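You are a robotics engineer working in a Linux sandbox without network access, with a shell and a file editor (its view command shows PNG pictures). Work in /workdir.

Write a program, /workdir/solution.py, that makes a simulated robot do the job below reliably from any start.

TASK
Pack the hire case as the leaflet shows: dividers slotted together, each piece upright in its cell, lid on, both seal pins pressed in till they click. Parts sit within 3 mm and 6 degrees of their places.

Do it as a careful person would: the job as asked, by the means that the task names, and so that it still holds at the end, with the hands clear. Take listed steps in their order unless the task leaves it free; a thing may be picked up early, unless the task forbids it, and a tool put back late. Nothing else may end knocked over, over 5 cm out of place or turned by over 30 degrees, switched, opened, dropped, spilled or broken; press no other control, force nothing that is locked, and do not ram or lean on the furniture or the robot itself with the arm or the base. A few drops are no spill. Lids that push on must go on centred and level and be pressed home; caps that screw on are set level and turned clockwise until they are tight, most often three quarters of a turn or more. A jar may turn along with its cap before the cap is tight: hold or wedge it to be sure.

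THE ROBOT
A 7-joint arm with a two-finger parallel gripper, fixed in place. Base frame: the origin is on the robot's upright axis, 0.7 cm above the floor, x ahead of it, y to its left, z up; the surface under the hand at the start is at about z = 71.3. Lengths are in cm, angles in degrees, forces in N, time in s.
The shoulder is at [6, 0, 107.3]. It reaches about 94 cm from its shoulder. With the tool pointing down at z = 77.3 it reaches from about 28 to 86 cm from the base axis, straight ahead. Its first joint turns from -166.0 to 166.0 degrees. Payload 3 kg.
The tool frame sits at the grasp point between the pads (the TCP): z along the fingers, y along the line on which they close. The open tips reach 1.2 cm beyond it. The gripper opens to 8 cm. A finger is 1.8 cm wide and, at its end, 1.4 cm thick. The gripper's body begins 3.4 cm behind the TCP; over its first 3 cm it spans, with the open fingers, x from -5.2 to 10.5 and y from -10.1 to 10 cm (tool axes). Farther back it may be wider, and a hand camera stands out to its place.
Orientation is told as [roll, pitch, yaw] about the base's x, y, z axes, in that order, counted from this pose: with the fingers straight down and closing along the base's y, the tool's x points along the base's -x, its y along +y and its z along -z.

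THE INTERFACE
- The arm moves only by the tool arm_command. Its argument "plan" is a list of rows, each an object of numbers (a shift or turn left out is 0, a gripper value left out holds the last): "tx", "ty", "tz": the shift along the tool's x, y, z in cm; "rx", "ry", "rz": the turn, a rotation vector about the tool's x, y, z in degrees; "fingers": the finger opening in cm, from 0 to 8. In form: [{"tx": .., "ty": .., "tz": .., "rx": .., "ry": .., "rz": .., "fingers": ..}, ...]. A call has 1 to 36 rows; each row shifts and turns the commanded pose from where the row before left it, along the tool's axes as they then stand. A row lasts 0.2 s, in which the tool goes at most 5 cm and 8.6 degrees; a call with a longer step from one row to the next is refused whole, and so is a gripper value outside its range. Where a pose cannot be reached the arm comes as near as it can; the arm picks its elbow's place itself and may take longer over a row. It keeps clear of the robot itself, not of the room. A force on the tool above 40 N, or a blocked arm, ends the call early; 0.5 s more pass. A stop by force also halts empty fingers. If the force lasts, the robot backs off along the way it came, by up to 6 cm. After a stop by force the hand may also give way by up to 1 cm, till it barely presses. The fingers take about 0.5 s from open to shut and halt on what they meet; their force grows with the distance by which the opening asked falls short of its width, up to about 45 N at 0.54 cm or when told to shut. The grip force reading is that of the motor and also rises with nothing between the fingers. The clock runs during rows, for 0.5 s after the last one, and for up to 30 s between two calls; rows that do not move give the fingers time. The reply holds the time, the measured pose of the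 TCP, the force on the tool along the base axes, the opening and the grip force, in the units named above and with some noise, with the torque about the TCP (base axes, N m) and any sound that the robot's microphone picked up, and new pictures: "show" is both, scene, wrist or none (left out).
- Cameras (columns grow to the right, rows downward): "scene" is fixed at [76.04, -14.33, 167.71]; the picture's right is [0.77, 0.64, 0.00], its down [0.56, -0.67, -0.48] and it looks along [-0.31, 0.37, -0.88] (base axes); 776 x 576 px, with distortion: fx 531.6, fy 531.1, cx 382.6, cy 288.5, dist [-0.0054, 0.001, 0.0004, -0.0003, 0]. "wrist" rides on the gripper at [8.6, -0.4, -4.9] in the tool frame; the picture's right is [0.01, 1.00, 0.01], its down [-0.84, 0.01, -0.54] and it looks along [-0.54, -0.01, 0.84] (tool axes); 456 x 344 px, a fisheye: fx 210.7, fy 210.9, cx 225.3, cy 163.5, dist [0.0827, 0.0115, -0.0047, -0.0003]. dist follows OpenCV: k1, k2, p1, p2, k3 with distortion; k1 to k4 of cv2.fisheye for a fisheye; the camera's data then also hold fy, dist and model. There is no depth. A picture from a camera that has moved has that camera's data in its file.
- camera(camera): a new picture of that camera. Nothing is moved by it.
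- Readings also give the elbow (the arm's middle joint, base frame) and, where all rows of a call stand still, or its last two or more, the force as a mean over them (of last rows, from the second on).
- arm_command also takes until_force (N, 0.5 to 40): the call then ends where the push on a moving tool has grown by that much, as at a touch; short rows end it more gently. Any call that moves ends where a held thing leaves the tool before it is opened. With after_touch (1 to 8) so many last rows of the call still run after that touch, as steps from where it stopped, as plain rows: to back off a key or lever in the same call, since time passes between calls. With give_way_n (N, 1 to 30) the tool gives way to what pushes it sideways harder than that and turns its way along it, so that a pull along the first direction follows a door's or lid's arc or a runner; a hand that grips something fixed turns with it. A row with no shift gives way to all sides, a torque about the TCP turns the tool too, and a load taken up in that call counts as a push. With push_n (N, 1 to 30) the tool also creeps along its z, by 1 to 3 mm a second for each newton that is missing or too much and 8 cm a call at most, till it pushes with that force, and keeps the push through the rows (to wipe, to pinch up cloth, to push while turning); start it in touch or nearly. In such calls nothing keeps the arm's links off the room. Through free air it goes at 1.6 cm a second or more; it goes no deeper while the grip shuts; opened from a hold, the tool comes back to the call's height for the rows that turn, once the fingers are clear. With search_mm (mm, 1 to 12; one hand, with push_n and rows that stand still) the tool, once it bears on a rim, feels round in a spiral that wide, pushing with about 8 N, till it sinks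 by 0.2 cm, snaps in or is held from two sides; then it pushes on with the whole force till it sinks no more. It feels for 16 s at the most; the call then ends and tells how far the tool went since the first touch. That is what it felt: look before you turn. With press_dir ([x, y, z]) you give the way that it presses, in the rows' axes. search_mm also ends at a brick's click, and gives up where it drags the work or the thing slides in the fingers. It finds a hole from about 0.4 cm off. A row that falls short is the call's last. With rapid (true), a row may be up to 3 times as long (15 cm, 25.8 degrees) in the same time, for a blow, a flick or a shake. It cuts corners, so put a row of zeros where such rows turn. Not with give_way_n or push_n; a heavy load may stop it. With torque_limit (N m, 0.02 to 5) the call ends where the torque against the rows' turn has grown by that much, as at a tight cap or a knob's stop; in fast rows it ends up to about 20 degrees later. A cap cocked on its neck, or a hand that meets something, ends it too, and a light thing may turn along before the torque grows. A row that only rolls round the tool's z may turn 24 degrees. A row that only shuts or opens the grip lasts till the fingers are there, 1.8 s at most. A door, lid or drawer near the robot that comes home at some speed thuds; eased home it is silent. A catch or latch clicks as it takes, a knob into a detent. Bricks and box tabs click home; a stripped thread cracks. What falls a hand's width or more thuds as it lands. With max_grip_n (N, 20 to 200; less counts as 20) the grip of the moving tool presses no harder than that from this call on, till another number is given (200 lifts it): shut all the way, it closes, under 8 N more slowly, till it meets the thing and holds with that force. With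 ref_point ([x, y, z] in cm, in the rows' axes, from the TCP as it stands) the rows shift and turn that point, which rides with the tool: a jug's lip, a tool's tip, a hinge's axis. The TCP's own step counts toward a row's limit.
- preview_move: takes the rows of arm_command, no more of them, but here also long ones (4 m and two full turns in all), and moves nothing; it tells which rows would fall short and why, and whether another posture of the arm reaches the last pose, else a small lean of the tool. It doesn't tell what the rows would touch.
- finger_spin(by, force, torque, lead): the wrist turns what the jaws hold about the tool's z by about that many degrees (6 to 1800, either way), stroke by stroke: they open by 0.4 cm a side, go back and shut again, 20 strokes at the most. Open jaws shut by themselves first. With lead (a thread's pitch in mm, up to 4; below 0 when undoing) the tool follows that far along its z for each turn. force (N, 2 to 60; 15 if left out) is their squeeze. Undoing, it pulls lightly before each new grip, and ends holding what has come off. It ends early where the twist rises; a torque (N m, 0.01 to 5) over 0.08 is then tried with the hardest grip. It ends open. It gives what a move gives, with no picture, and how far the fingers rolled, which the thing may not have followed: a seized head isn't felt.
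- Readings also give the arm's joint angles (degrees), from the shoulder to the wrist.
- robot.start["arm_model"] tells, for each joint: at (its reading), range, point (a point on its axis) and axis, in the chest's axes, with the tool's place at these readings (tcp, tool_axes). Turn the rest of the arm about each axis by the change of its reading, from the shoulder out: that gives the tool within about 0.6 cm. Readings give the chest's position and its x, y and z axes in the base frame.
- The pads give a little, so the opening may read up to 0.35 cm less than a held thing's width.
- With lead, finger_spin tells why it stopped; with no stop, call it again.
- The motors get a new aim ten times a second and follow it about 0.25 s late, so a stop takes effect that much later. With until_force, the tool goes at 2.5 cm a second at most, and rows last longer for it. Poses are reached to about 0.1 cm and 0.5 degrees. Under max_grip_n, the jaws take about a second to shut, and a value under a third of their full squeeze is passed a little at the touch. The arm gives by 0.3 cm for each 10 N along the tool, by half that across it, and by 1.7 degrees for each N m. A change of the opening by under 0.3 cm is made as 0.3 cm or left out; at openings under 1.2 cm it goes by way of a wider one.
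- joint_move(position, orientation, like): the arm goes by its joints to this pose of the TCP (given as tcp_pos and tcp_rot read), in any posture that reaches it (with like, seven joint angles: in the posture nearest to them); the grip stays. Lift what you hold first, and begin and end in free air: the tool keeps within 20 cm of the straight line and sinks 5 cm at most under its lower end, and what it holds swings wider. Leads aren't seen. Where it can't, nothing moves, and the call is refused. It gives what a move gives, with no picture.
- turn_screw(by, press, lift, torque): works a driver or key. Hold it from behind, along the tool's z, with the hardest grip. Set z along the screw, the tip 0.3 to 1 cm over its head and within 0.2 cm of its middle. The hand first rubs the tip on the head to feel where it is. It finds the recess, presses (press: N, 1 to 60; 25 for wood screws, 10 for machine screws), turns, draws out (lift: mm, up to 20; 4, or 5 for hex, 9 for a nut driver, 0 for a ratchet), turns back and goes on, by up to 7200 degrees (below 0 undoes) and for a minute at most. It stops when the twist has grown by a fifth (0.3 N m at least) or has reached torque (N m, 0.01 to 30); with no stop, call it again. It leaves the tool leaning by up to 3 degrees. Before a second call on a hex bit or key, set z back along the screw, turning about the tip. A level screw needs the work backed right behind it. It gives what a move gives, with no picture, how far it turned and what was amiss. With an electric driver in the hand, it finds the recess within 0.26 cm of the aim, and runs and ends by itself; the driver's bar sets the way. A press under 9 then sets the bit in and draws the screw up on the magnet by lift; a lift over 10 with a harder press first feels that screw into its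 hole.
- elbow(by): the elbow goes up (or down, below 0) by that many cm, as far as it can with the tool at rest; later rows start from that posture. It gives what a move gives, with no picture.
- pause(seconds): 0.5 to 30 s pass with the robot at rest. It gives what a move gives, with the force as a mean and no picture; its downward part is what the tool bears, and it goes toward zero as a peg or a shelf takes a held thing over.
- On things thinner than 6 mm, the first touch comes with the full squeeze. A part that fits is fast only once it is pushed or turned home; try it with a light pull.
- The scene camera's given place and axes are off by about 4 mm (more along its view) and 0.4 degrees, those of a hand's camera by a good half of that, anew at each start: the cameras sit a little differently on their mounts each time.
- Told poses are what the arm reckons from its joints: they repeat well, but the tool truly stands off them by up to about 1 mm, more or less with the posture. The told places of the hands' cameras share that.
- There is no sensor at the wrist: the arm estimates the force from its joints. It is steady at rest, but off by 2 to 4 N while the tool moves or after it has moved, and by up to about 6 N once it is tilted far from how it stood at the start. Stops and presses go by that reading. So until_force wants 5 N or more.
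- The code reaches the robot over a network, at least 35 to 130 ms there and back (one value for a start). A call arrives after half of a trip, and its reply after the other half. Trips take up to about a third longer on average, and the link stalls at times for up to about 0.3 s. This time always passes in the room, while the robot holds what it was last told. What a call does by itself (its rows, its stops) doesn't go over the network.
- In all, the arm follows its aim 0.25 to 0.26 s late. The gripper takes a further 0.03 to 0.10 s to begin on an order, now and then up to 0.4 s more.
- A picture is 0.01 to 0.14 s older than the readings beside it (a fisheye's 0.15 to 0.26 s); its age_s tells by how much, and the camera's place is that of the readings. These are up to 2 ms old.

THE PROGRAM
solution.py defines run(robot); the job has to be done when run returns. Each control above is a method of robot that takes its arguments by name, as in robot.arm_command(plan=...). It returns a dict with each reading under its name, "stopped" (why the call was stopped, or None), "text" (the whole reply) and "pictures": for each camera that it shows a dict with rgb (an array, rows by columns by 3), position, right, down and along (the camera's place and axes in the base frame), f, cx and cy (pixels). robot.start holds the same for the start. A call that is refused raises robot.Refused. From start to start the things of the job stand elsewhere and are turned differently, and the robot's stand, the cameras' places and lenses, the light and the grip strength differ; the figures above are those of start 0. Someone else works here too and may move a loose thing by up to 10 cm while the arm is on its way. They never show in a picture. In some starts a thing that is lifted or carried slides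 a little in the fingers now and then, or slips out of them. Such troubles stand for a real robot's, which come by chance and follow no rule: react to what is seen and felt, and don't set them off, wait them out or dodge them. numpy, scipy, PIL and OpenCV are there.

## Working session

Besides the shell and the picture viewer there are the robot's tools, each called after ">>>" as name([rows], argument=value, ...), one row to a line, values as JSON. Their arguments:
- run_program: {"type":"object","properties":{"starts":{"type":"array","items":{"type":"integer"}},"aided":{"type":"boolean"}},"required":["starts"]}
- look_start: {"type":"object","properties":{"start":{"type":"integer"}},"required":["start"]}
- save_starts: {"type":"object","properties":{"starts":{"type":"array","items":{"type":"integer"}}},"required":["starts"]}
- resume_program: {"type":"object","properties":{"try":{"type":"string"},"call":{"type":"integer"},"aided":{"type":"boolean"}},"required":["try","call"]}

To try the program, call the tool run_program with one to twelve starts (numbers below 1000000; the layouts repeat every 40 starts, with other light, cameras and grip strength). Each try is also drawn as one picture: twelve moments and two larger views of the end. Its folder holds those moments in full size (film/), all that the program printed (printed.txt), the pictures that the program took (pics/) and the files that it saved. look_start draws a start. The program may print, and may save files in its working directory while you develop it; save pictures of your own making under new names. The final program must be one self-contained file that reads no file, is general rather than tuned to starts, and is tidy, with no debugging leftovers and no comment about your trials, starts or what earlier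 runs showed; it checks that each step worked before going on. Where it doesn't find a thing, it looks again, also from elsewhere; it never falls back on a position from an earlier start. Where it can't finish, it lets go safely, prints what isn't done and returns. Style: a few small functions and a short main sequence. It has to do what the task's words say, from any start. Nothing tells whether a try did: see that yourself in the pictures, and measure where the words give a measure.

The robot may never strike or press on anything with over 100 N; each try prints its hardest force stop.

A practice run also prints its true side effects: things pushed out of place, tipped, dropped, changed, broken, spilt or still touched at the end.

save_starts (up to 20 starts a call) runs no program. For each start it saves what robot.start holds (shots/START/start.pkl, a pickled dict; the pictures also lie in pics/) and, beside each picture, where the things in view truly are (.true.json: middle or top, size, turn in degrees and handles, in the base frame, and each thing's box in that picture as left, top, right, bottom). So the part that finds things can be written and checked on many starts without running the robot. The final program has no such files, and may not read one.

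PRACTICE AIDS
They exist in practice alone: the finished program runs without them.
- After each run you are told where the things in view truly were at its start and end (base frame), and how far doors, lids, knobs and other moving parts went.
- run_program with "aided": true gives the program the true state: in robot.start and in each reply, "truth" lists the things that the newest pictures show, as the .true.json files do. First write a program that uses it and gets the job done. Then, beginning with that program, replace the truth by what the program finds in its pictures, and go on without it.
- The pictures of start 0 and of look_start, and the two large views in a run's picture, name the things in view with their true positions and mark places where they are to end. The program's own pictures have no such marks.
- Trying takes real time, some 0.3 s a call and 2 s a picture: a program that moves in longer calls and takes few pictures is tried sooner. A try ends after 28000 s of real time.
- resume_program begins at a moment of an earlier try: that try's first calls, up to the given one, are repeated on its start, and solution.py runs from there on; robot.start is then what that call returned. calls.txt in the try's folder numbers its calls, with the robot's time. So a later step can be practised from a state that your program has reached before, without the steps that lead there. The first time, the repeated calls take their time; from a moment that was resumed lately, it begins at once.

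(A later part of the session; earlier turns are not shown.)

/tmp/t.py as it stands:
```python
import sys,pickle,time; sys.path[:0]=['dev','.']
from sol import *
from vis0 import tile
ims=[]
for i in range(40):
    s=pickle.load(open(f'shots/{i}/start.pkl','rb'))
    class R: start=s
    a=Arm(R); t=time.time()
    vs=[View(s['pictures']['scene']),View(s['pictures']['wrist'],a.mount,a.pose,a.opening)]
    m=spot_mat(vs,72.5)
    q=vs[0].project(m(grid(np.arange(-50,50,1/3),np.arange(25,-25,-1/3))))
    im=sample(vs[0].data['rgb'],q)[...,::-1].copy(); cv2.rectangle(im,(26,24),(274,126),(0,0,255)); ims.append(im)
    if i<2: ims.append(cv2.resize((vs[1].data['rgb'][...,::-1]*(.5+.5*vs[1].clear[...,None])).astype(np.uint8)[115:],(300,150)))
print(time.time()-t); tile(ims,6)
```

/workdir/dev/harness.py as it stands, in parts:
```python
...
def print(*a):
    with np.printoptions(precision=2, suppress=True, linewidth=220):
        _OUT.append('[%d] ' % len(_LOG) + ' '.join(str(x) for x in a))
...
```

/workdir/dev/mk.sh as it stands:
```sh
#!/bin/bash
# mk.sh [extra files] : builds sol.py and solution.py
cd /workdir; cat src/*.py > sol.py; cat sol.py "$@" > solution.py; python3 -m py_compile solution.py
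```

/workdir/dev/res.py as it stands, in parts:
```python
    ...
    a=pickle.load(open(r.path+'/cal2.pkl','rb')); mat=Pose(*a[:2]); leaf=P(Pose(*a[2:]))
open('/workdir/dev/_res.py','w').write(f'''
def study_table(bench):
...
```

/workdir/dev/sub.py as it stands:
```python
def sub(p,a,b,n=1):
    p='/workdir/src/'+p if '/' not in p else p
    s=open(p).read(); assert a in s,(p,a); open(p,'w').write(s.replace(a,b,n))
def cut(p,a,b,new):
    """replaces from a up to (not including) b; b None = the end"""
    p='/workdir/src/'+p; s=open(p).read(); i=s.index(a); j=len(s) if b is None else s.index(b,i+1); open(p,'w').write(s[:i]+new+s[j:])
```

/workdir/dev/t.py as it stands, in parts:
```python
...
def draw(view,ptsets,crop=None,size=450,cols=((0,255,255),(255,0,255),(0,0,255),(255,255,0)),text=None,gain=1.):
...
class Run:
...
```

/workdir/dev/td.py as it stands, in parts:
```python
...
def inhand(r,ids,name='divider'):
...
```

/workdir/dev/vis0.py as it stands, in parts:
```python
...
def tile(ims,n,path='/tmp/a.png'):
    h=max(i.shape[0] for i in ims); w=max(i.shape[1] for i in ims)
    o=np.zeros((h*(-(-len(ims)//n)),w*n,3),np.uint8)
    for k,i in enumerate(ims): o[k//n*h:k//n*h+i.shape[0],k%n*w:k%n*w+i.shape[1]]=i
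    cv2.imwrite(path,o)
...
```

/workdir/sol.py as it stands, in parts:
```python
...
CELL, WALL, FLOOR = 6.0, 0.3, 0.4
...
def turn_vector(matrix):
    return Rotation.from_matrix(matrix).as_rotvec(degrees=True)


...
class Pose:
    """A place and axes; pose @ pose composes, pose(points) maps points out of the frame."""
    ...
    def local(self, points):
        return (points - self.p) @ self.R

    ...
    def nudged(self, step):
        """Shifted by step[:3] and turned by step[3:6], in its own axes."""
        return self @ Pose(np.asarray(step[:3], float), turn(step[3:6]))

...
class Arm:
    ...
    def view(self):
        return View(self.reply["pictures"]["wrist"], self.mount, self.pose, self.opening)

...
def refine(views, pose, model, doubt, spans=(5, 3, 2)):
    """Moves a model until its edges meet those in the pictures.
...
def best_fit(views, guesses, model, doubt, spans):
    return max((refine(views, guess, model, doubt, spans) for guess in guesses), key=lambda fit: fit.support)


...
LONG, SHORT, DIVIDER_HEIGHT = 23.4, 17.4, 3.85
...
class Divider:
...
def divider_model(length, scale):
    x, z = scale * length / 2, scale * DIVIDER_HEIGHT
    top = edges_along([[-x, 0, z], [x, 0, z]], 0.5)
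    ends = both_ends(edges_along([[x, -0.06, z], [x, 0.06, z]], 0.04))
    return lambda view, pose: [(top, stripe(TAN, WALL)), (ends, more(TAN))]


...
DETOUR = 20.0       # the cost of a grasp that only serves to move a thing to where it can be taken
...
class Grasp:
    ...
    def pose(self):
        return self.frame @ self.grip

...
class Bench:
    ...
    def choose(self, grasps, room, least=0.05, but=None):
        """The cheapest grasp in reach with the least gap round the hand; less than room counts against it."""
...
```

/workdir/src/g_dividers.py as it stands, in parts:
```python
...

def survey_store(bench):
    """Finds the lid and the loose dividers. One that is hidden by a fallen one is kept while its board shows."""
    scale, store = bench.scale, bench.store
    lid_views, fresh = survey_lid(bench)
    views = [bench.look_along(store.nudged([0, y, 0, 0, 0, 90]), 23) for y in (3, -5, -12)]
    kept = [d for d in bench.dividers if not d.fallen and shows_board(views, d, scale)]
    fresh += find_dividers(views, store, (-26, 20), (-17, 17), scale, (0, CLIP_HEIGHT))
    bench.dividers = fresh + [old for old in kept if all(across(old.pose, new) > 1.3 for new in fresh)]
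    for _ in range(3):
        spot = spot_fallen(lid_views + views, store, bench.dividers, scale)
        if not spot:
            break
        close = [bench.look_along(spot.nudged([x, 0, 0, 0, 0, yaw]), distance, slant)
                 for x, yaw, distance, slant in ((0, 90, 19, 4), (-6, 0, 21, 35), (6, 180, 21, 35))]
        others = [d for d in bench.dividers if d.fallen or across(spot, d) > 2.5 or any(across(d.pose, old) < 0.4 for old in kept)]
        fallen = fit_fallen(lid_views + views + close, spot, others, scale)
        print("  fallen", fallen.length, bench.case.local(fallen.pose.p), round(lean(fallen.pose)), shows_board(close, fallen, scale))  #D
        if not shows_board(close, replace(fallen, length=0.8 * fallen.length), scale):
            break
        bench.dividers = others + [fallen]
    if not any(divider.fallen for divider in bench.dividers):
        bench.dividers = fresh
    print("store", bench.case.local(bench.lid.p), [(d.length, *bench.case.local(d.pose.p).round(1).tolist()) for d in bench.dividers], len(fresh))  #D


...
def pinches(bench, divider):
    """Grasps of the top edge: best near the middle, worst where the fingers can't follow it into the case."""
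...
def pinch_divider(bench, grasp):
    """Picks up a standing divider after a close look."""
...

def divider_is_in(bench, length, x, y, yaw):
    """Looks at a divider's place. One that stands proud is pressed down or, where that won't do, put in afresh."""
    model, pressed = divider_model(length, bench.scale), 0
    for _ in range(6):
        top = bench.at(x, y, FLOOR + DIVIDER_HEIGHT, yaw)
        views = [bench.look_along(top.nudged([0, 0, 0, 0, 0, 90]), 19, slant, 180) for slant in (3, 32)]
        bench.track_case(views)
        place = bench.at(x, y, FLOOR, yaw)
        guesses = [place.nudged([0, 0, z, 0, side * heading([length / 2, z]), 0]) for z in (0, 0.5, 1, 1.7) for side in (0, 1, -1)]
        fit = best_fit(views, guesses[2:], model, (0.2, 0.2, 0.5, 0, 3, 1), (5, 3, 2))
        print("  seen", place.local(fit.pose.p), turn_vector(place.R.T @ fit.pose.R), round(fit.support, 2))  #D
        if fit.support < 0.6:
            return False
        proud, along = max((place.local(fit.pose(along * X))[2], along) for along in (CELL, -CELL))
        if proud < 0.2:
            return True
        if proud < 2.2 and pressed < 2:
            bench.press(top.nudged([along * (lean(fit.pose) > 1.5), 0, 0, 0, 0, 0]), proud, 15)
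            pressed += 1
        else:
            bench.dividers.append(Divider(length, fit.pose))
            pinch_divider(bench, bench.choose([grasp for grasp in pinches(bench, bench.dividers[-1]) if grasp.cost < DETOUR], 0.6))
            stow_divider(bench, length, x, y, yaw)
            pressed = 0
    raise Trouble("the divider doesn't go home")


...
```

```bash
cd /workdir && cut -c1-160 runs/039_start42/out.txt; dev/mk.sh dev/harness.py
```

```text
[8] cups [('vo', 26.4, -22.2, 11, 0.79), ('vo', 20.0, 3.5, 0, 0.72), ('vo', 11.3, -20.5, 0, 0.72), ('vo', 43.9, 2.6, 0, 0.65), ('sa', 31.9, -7.3, 0, 0.81), ('sa
[11] pin [  1.09 -19.47   0.89] 112 91 0.83
[13] pin [-19.88 -23.07   0.36] 131 88 0.93
[15] lid [-32.77   3.9   -0.08] -8 0.9 0.82
[20] store [-32.77   3.9   -0.08] [(23.4, -29.9, -9.1, 0.0), (17.4, -30.0, -14.2, 0.0), (17.4, -29.9, -16.8, 0.0), (17.4, -28.1, -18.8, 0.0)] 4
[22]   track [ 0.11 -0.03  0.  ] -0.08 0.57
[22]   seen [ 0.5  -0.04  1.67] [ 0.   11.18  0.02] 0.77
[25] divider 23.4 grasp [-7.52  0.    3.21] 1.6 relook [-0.1   0.14 -0.  ] 0.77
[38]   caught [0.14 0.01 3.56]
[39]   caught [0.25 0.   3.67]
[40]   down [0.28 0.09 3.72] [ 0.2   1.38 -0.01] 0.28
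[42]   down [0.46 0.05 3.67] [ 0.1   1.38 -0.01] 0.28
[44]   down [0.22 0.02 3.69] [ 0.2   1.38 -0.01] 0.28
[46]   down [ 0.51 -0.03  3.66] [ 0.1   1.38 -0.01] 0.28
[48]   down [0.15 0.02 3.65] [ 0.1   1.38 -0.01] 0.28
[53]   down [0.07 0.1  0.16] [ 0.14 -0.86 -0.13] 0.28
[64]   caught [0.38 0.11 3.51]
[65]   caught [0.4  0.05 3.75]
[66]   down [0.39 0.07 3.67] [-0.    1.45  0.25] 0.28
[68]   down [ 0.51 -0.01  3.8 ] [-0.1   0.75 -0.26] 0.28
[70]   down [0.32 0.03 3.77] [ 0.    0.75 -0.25] 0.28
[72]   down [0.63 0.07 3.67] [ 0.    1.25 -0.25] 0.28
[74]   down [0.24 0.05 3.71] [ 0.2   1.05 -0.14] 0.28
[79]   down [0.01 0.05 0.08] [ 0.05 -0.7  -0.04] 0.28
[90]   caught [ 0.52 -0.03  3.5 ]
[91]   caught [ 0.61 -0.02  3.67]
[92]   down [0.59 0.01 3.73] [0.1  0.85 0.03] 0.28
[94]   down [0.73 0.03 3.71] [ 0.1   0.85 -0.07] 0.28
[96]   down [0.43 0.02 3.63] [0.2  1.15 0.13] 0.28
[98]   down [ 0.81 -0.    3.63] [0.2  1.15 0.13] 0.28
[100]   down [0.35 0.01 3.62] [0.2  1.15 0.13] 0.28
[101] Stopped because the divider doesn't go in. Not done: finding the parts, dividers, pieces, lid, seal pins.
[105]   down [0.05 0.09 0.07] [ 0.45 -0.9   0.08] 0.28
cpu 11 calls 111 pics 28
```

```bash
cd /workdir && cat > /tmp/q.py <<'E'
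exec(open('/workdir/dev/td.py').read())
r=Run('039_start42'); s=r.scale
print(r.idx)
inhand(r,[21,24,31,32,57,58,83,84])
r0=Run('038_start42'); inhand(r0,[47])
place=r.case.nudged([0,3*s,FLOOR,0,0,0]); ims=[]
model=divider_model(LONG,s)
for ids in ([20,21],[23,24]):
  V=[r.view(i) for i in ids]
  for x in (0.4,0,-.4,-.8):
    f=refine(V,place.nudged([x,0,1.7,0,8.3,0]),model,(0.2, 0.2, 0.5, 0, 3, 1), (5, 3, 2)); print(ids,x,place.local(f.pose.p),r.case.local(f.pose([0,0,s*DIVIDER_HEIGHT/2])),turn_vector(place.R.T@f.pose.R),f.support)
    if x==0: ims+=[draw(v,[f.pose(e[:,0]) for e,_ in model(v,f.pose)],True,800) [200:600] for v in V]
tile(ims,2)
E
rm -f /tmp/a.png; python3 /tmp/q.py
```

```text
Traceback (most recent call last):
  File "/tmp/q.py", line 2, in <module>
    r=Run('039_start42'); s=r.scale
                            ^^^^^^^
AttributeError: 'Run' object has no attribute 'scale'
```

View /tmp/a.png

```text
The path /tmp/a.png does not exist. Please provide a valid path.
```

```bash
cd /workdir && cp runs/038_start42/cal.pkl runs/039_start42/ && python3 /tmp/q.py
```

```text
[0, 1, 2, 3, 4, 5, 6, 7, 8, 9, 10, 11, 12, 13, 14, 15, 16, 17, 18, 19, 20, 21, 23, 24, 31, 57, 83, 108]
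21 long  [-2.06  3.02  4.54] yaw -0.1 tilt 11 tool [ 0.46  1.48 11.27] [0.4 8.6]
24 long  [-2.06  3.02  4.54] yaw -0.1 tilt 11 tool [-3.37 -2.17 10.94] [0.4 8.6]
31 long  [ 4.58  0.04 15.74] yaw -0.1 tilt 1 tool [ 4.46 -0.08  1.55] [13.7 17.7]
32 long  [-3.06  3.07 11.64] yaw -0.1 tilt 5 tool [ 4.45 -0.1   1.54] [ 8.6 14.6]
57 long  [ 4.44  0.03 16.14] yaw -0.1 tilt 1 tool [ 4.37 -0.04  1.58] [14.1 18.2]
58 long  [-3.2   3.06 11.64] yaw -0.1 tilt 6 tool [ 4.38 -0.    1.56] [ 8.6 14.7]
83 long  [ 4.44  0.03 16.24] yaw -0.1 tilt 1 tool [ 4.46 -0.04  1.56] [14.1 18.2]
84 long  [-3.42  3.11 11.74] yaw -0.1 tilt 6 tool [ 4.33 -0.03  1.6 ] [ 8.6 14.8]
47 long  [-9.68  0.02 15.84] yaw -0.1 tilt 0 tool [-9.77 -0.04  0.64] [13.8 17.7]
[20, 21] 0.4 [ 0.457 -0.025  1.687] [0.828 2.942 3.954] [ 0.001 11.236  0.014] 0.7596153846153846
[20, 21] 0 [ 0.426 -0.026  1.699] [0.795 2.941 3.966] [ 0.    11.199  0.003] 0.7596153846153846
[20, 21] -0.4 [ 0.4   -0.027  1.708] [0.768 2.939 3.976] [-0.001 11.145 -0.01 ] 0.7788461538461539
[20, 21] -0.8 [-0.765 -0.025  1.927] [-0.393  2.942  4.194] [ 0.003 11.277  0.035] 0.75
[23, 24] 0.4 [0.405 0.    1.633] [0.789 2.967 3.898] [-0.    11.63  -0.004] 0.7525773195876289
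[23, 24] 0 [ 0.368 -0.005  1.66 ] [0.746 2.961 3.926] [-0.003 11.444 -0.04 ] 0.7525773195876289
[23, 24] -0.4 [ 0.335 -0.009  1.683] [0.708 2.957 3.949] [-0.006 11.285 -0.076] 0.7835051546391752
[23, 24] -0.8 [-0.773 -0.     1.87 ] [-0.388  2.966  4.134] [ 0.    11.676  0.004] 0.7731958762886598
```

View /tmp/a.png

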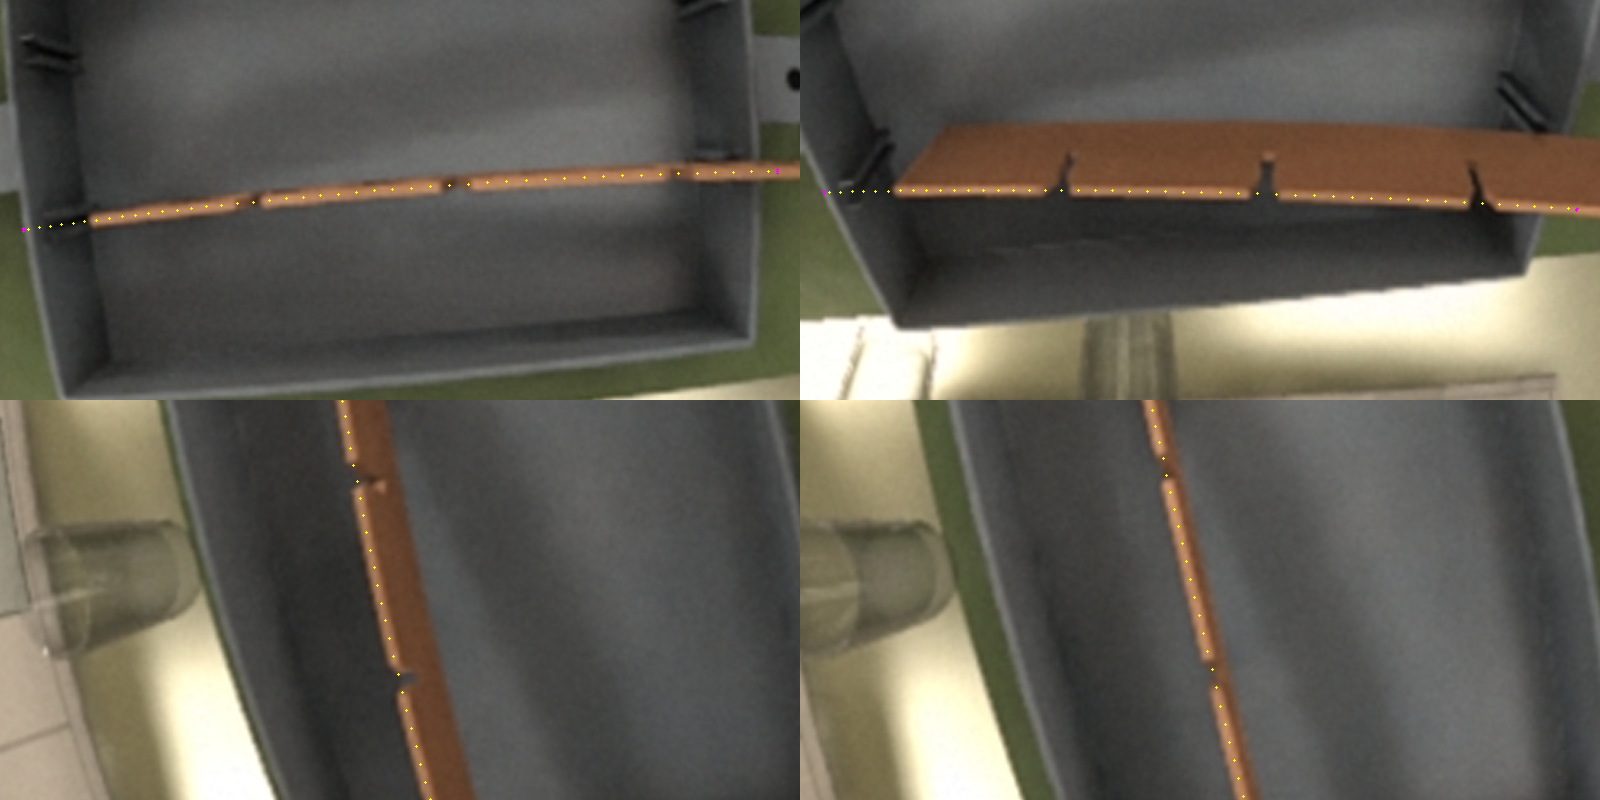

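```bash
cd /workdir && cat > /tmp/e.py <<'E'
exec(open('/workdir/dev/sub.py').read())
sub('g_dividers.py','''            bench.dividers.append(Divider(length, fit.pose))
            pinch_divider(bench, bench.choose([grasp for grasp in pinches(bench, bench.dividers[-1]) if grasp.cost < DETOUR], 0.6))
''','''            pull_divider(bench, views, Divider(length, fit.pose))
''')
sub('g_dividers.py','''def divider_is_in''','''def pull_divider(bench, views, divider):
    """Takes a jammed divider out of the case. It may be anywhere along its own line."""
    guesses = [divider.pose @ Pose(x * X) for x in np.arange(-4, 4.1, 0.4)]
    divider.pose = best_fit(views, guesses, divider_model(divider.length, bench.scale), (0.3, 0.1), (5, 3, 2)).pose
    bench.dividers.append(divider)
    pinch_divider(bench, bench.choose([grasp for grasp in pinches(bench, divider) if grasp.cost < DETOUR], 0.6))


def divider_is_in''')
s=open('/workdir/dev/_res.py').read().split('\n')
i=[k for k,l in enumerate(s) if 'survey_store' in l][0]; l=s.pop(i); s.insert(i+3,l); open('/workdir/dev/_res.py','w').write('\n'.join(s))
E
python3 /tmp/e.py; cut -c1-80 dev/_res.py; dev/mk.sh dev/_res.py dev/harness.py
```

```text
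def study_table(bench):
    bench.case, bench.mat, bench.leaflet, bench.scale = Pose(np.array([46.018429
    bench.arm.mount[:] = [0.03610935072054568, -0.026435996183680366, 0.15359656
    print("case mat", bench.case.local(bench.mat.p))
    _pk.dump((bench.case.p, bench.case.R, bench.scale, bench.arm.mount), open("c
    bench.mat = bench.case @ Pose(np.array([-2.45,-4.4,0])); survey_table(bench)
DIVIDER_PLACES = DIVIDER_PLACES[0:]; _done, CUP_PLACES = CUP_PLACES[:0], CUP_PLA

CUP_PLACES = []
def close_case(bench): pass
def seal_case(bench): pass
def pack_cups(bench):
    collect_cups(bench,[bench.look_at(bench.at(x, y).p, 27) for x, y in TABLE_SP
```

>>> resume_program(try="038_start42", call=59, aided=true)

```text
start 42: the program ran to its end; ended at 637 s after 176 calls; force stops 0; side effects: none; picture: runs/040_start42/film.png
truly, at the start (base frame, cm): long divider middle [17.8, 44.6, 74.3], turned 130.0 degrees; long divider middle [19.8, 46.3, 74.3], turned 130.0 degrees; short divider middle [13.6, 38.6, 74.3], turned 133.0 degrees; short divider middle [13.9, 41.3, 74.3], turned 130.0 degrees; short divider middle [15.8, 43.0, 74.3], turned 130.0 degrees; shot glass middle [44.8, 7.0, 75.3], turned -14.0 degrees; shot glass middle [59.5, 35.4, 75.0], turned -49.0 degrees; shot glass middle [67.1, 26.5, 75.0], turned -80.0 degrees; shot glass middle [69.3, 2.4, 75.3], turned 77.0 degrees; votive glass middle [45.6, -5.7, 75.0], turned -16.0 degrees; votive glass middle [61.6, 16.2, 75.2], turned -75.0 degrees; votive glass middle [37.6, 7.3, 75.2], turned -137.0 degrees; votive glass middle [76.3, -2.7, 74.7], turned 136.0 degrees; sauce pot middle [58.1, -16.2, 74.6], turned 156.0 degrees; sauce pot middle [61.0, 0.0, 75.1],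 turned 82.0 degrees; sauce pot middle [80.1, 10.8, 74.9], turned -31.0 degrees
truly, at the end (base frame, cm): long divider middle [48.4, 30.8, 74.7], turned 130.0 degrees; long divider middle [43.8, 27.0, 74.7], turned 130.0 degrees; short divider middle [49.9, 24.4, 74.7], turned 40.0 degrees; short divider middle [42.3, 33.5, 74.7], turned 40.0 degrees; short divider middle [46.1, 28.9, 74.7], turned 40.0 degrees; shot glass middle [44.8, 7.0, 75.3], turned -14.0 degrees; shot glass middle [59.5, 35.4, 75.0], turned -49.0 degrees; shot glass middle [67.1, 26.5, 75.0], turned -80.0 degrees; shot glass middle [69.3, 2.4, 75.3], turned 77.0 degrees; votive glass middle [45.6, -5.7, 75.0], turned -16.0 degrees; votive glass middle [61.6, 16.2, 75.2], turned -75.0 degrees; votive glass middle [37.6, 7.3, 75.2], turned -137.0 degrees; votive glass middle [76.3, -2.7, 74.7], turned 136.0 degrees; sauce pot middle [58.1, -16.2, 74.6], turned 156.0 degrees; sauce pot middle [61.0, 0.0, 75.1], turned 82.0 degrees; sauce pot middle [80.1, 10.8, 74.9], turned -31.0 degrees
cpu 30 calls 177 pics 89
```

```bash
cd /workdir && cut -c1-160 runs/040_start42/out.txt; tail -3 runs/040_start42/out.txt; dev/mk.sh dev/harness.py
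```

```text
[1] case mat [21.84 -4.48  0.  ]
[8] cups [('vo', 26.4, -22.1, 11, 0.78), ('vo', 19.9, 3.6, 0, 0.73), ('vo', 11.3, -20.4, 0, 0.69), ('vo', 43.8, 2.7, 0, 0.59), ('sa', 24.4, -9.1, 0, 0.81), ('sa
[11] pin [  1.08 -19.45   1.04] 113 91 0.95
[13] pin [-19.9  -23.11   0.48] 131 86 0.83
[15] lid [-32.92   3.89  -0.19] -8 0.9 0.84
[20] store [-32.92   3.89  -0.19] [(23.4, -30.0, -9.1, 0.0), (17.4, -30.0, -14.2, 0.0), (17.4, -30.0, -16.8, 0.0), (17.4, -28.1, -18.7, 0.0)] 4
[22]   seen [ 0.51 -0.05  1.64] [-0.   11.29 -0.03] 0.78
[25] divider 23.4 grasp [-2.12  0.    3.21] 1.6 relook [ 0.02  0.01 -0.  ] 0.91
[40]   down [ 0.1   0.04 -0.01] [-0.2  -0.01 -0.08] 0.22
[44]   track [0.15 0.06 0.  ] -0.07 0.86
[44]   seen [-0.1  -0.01 -0.04] [ 0.   -0.12 -0.07] 0.96
[44] True
[46] lid [-32.99   3.81  -0.19] -7 0.5 0.8
[51] store [-32.99   3.81  -0.19] [(23.4, -30.1, -9.2, 0.0), (17.4, -30.1, -14.3, 0.0), (17.4, -30.1, -16.8, 0.0), (17.4, -28.1, -18.8, 0.0)] 4
[54] divider 23.4 grasp [-1.52  0.    3.21] 1.6 relook [-0.06  0.03  0.  ] 0.93
[69]   down [ 0.08  0.03 -0.04] [ 0.1  -0.1   0.04] 0.28
[73]   track [ 0.13 -0.01  0.  ] 0.06 0.81
[73]   seen [-0.02  0.02 -0.01] [ 0.   -0.12 -0.08] 0.95
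[75] lid [-33.03   3.88  -0.2 ] -7 0.4 0.81
[80] store [-33.03   3.88  -0.2 ] [(17.4, -30.2, -14.2, 0.0), (17.4, -30.2, -16.8, 0.0), (17.4, -28.2, -18.7, 0.0)] 3
[83] divider 17.4 grasp [0.   0.   3.21] 1.0 relook [-0.01  0.02  0.  ] 1.0
[98]   down [ 0.05 -0.06 -0.03] [0.1 0.1 0.1] 0.28
[102]   seen [ 0.01  0.02 -0.01] [ 0.    0.01 -0.1 ] 1.0
[104] lid [-33.02   3.87  -0.21] -7 0.5 0.81
[109] store [-33.02   3.87  -0.21] [(17.4, -28.2, -18.7, 0.0), (17.4, -30.1, -16.8, 0.0)] 2
[112] divider 17.4 grasp [-4.25  0.    3.81] 1.0 relook [0.02 0.   0.  ] 1.0
[119]   track [-0.12 -0.03  0.  ] -0.35 0.68
[127]   down [-0.05 -0.02 -0.02] [0.1  0.1  0.35] 0.22
[131]   track [0.14 0.02 0.  ] 0.34 0.97
[131]   seen [ 0.05  0.13 -0.04] [0.   0.08 0.05] 1.0
[133] lid [-33.05   3.87  -0.23] -7 0.5 0.79
[138] store [-33.05   3.87  -0.23] [(17.4, -28.2, -18.7, 0.0)] 1
[141] divider 17.4 grasp [0.   0.   3.21] 1.6 relook [-0.    0.01  0.  ] 0.96
[156]   down [ 0.11  0.03 -0.05] [-0.2   0.    0.01] 0.28
[160]   track [-0.01 -0.13  0.  ] -0.28 0.93
[160]   seen [ 0.06 -0.07 -0.02] [0.   0.12 0.25] 1.0
[173] cups [('vo', 26.4, -21.8, 11, 0.76), ('vo', 19.8, 3.9, 0, 0.73), ('vo', 43.7, 3.1, 0, 0.71), ('vo', 11.2, -20.2, 0, 0.68), ('sa', 31.8, -7.0, 0, 0.82), ('
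[173] The case is packed and sealed.
cpu 30 calls 177 pics 89
[173] cups [('vo', 26.4, -21.8, 11, 0.76), ('vo', 19.8, 3.9, 0, 0.73), ('vo', 43.7, 3.1, 0, 0.71), ('vo', 11.2, -20.2, 0, 0.68), ('sa', 31.8, -7.0, 0, 0.82), ('sa', 24.4, -8.8, 0, 0.8), ('sa', 35.7, 14.1, 11, 0.72), ('sa', 42.5, -19.6, 0, 0.68), ('sh', 35.3, 1.0, 0, 0.7), ('sh', 16.1, -15.0, 0, 0.63), ('sh', 3.7, 14.1, 9, 0.59), ('sh', 15.2, 14.2, 9, 0.55)]
[173] The case is packed and sealed.
cpu 30 calls 177 pics 89
```

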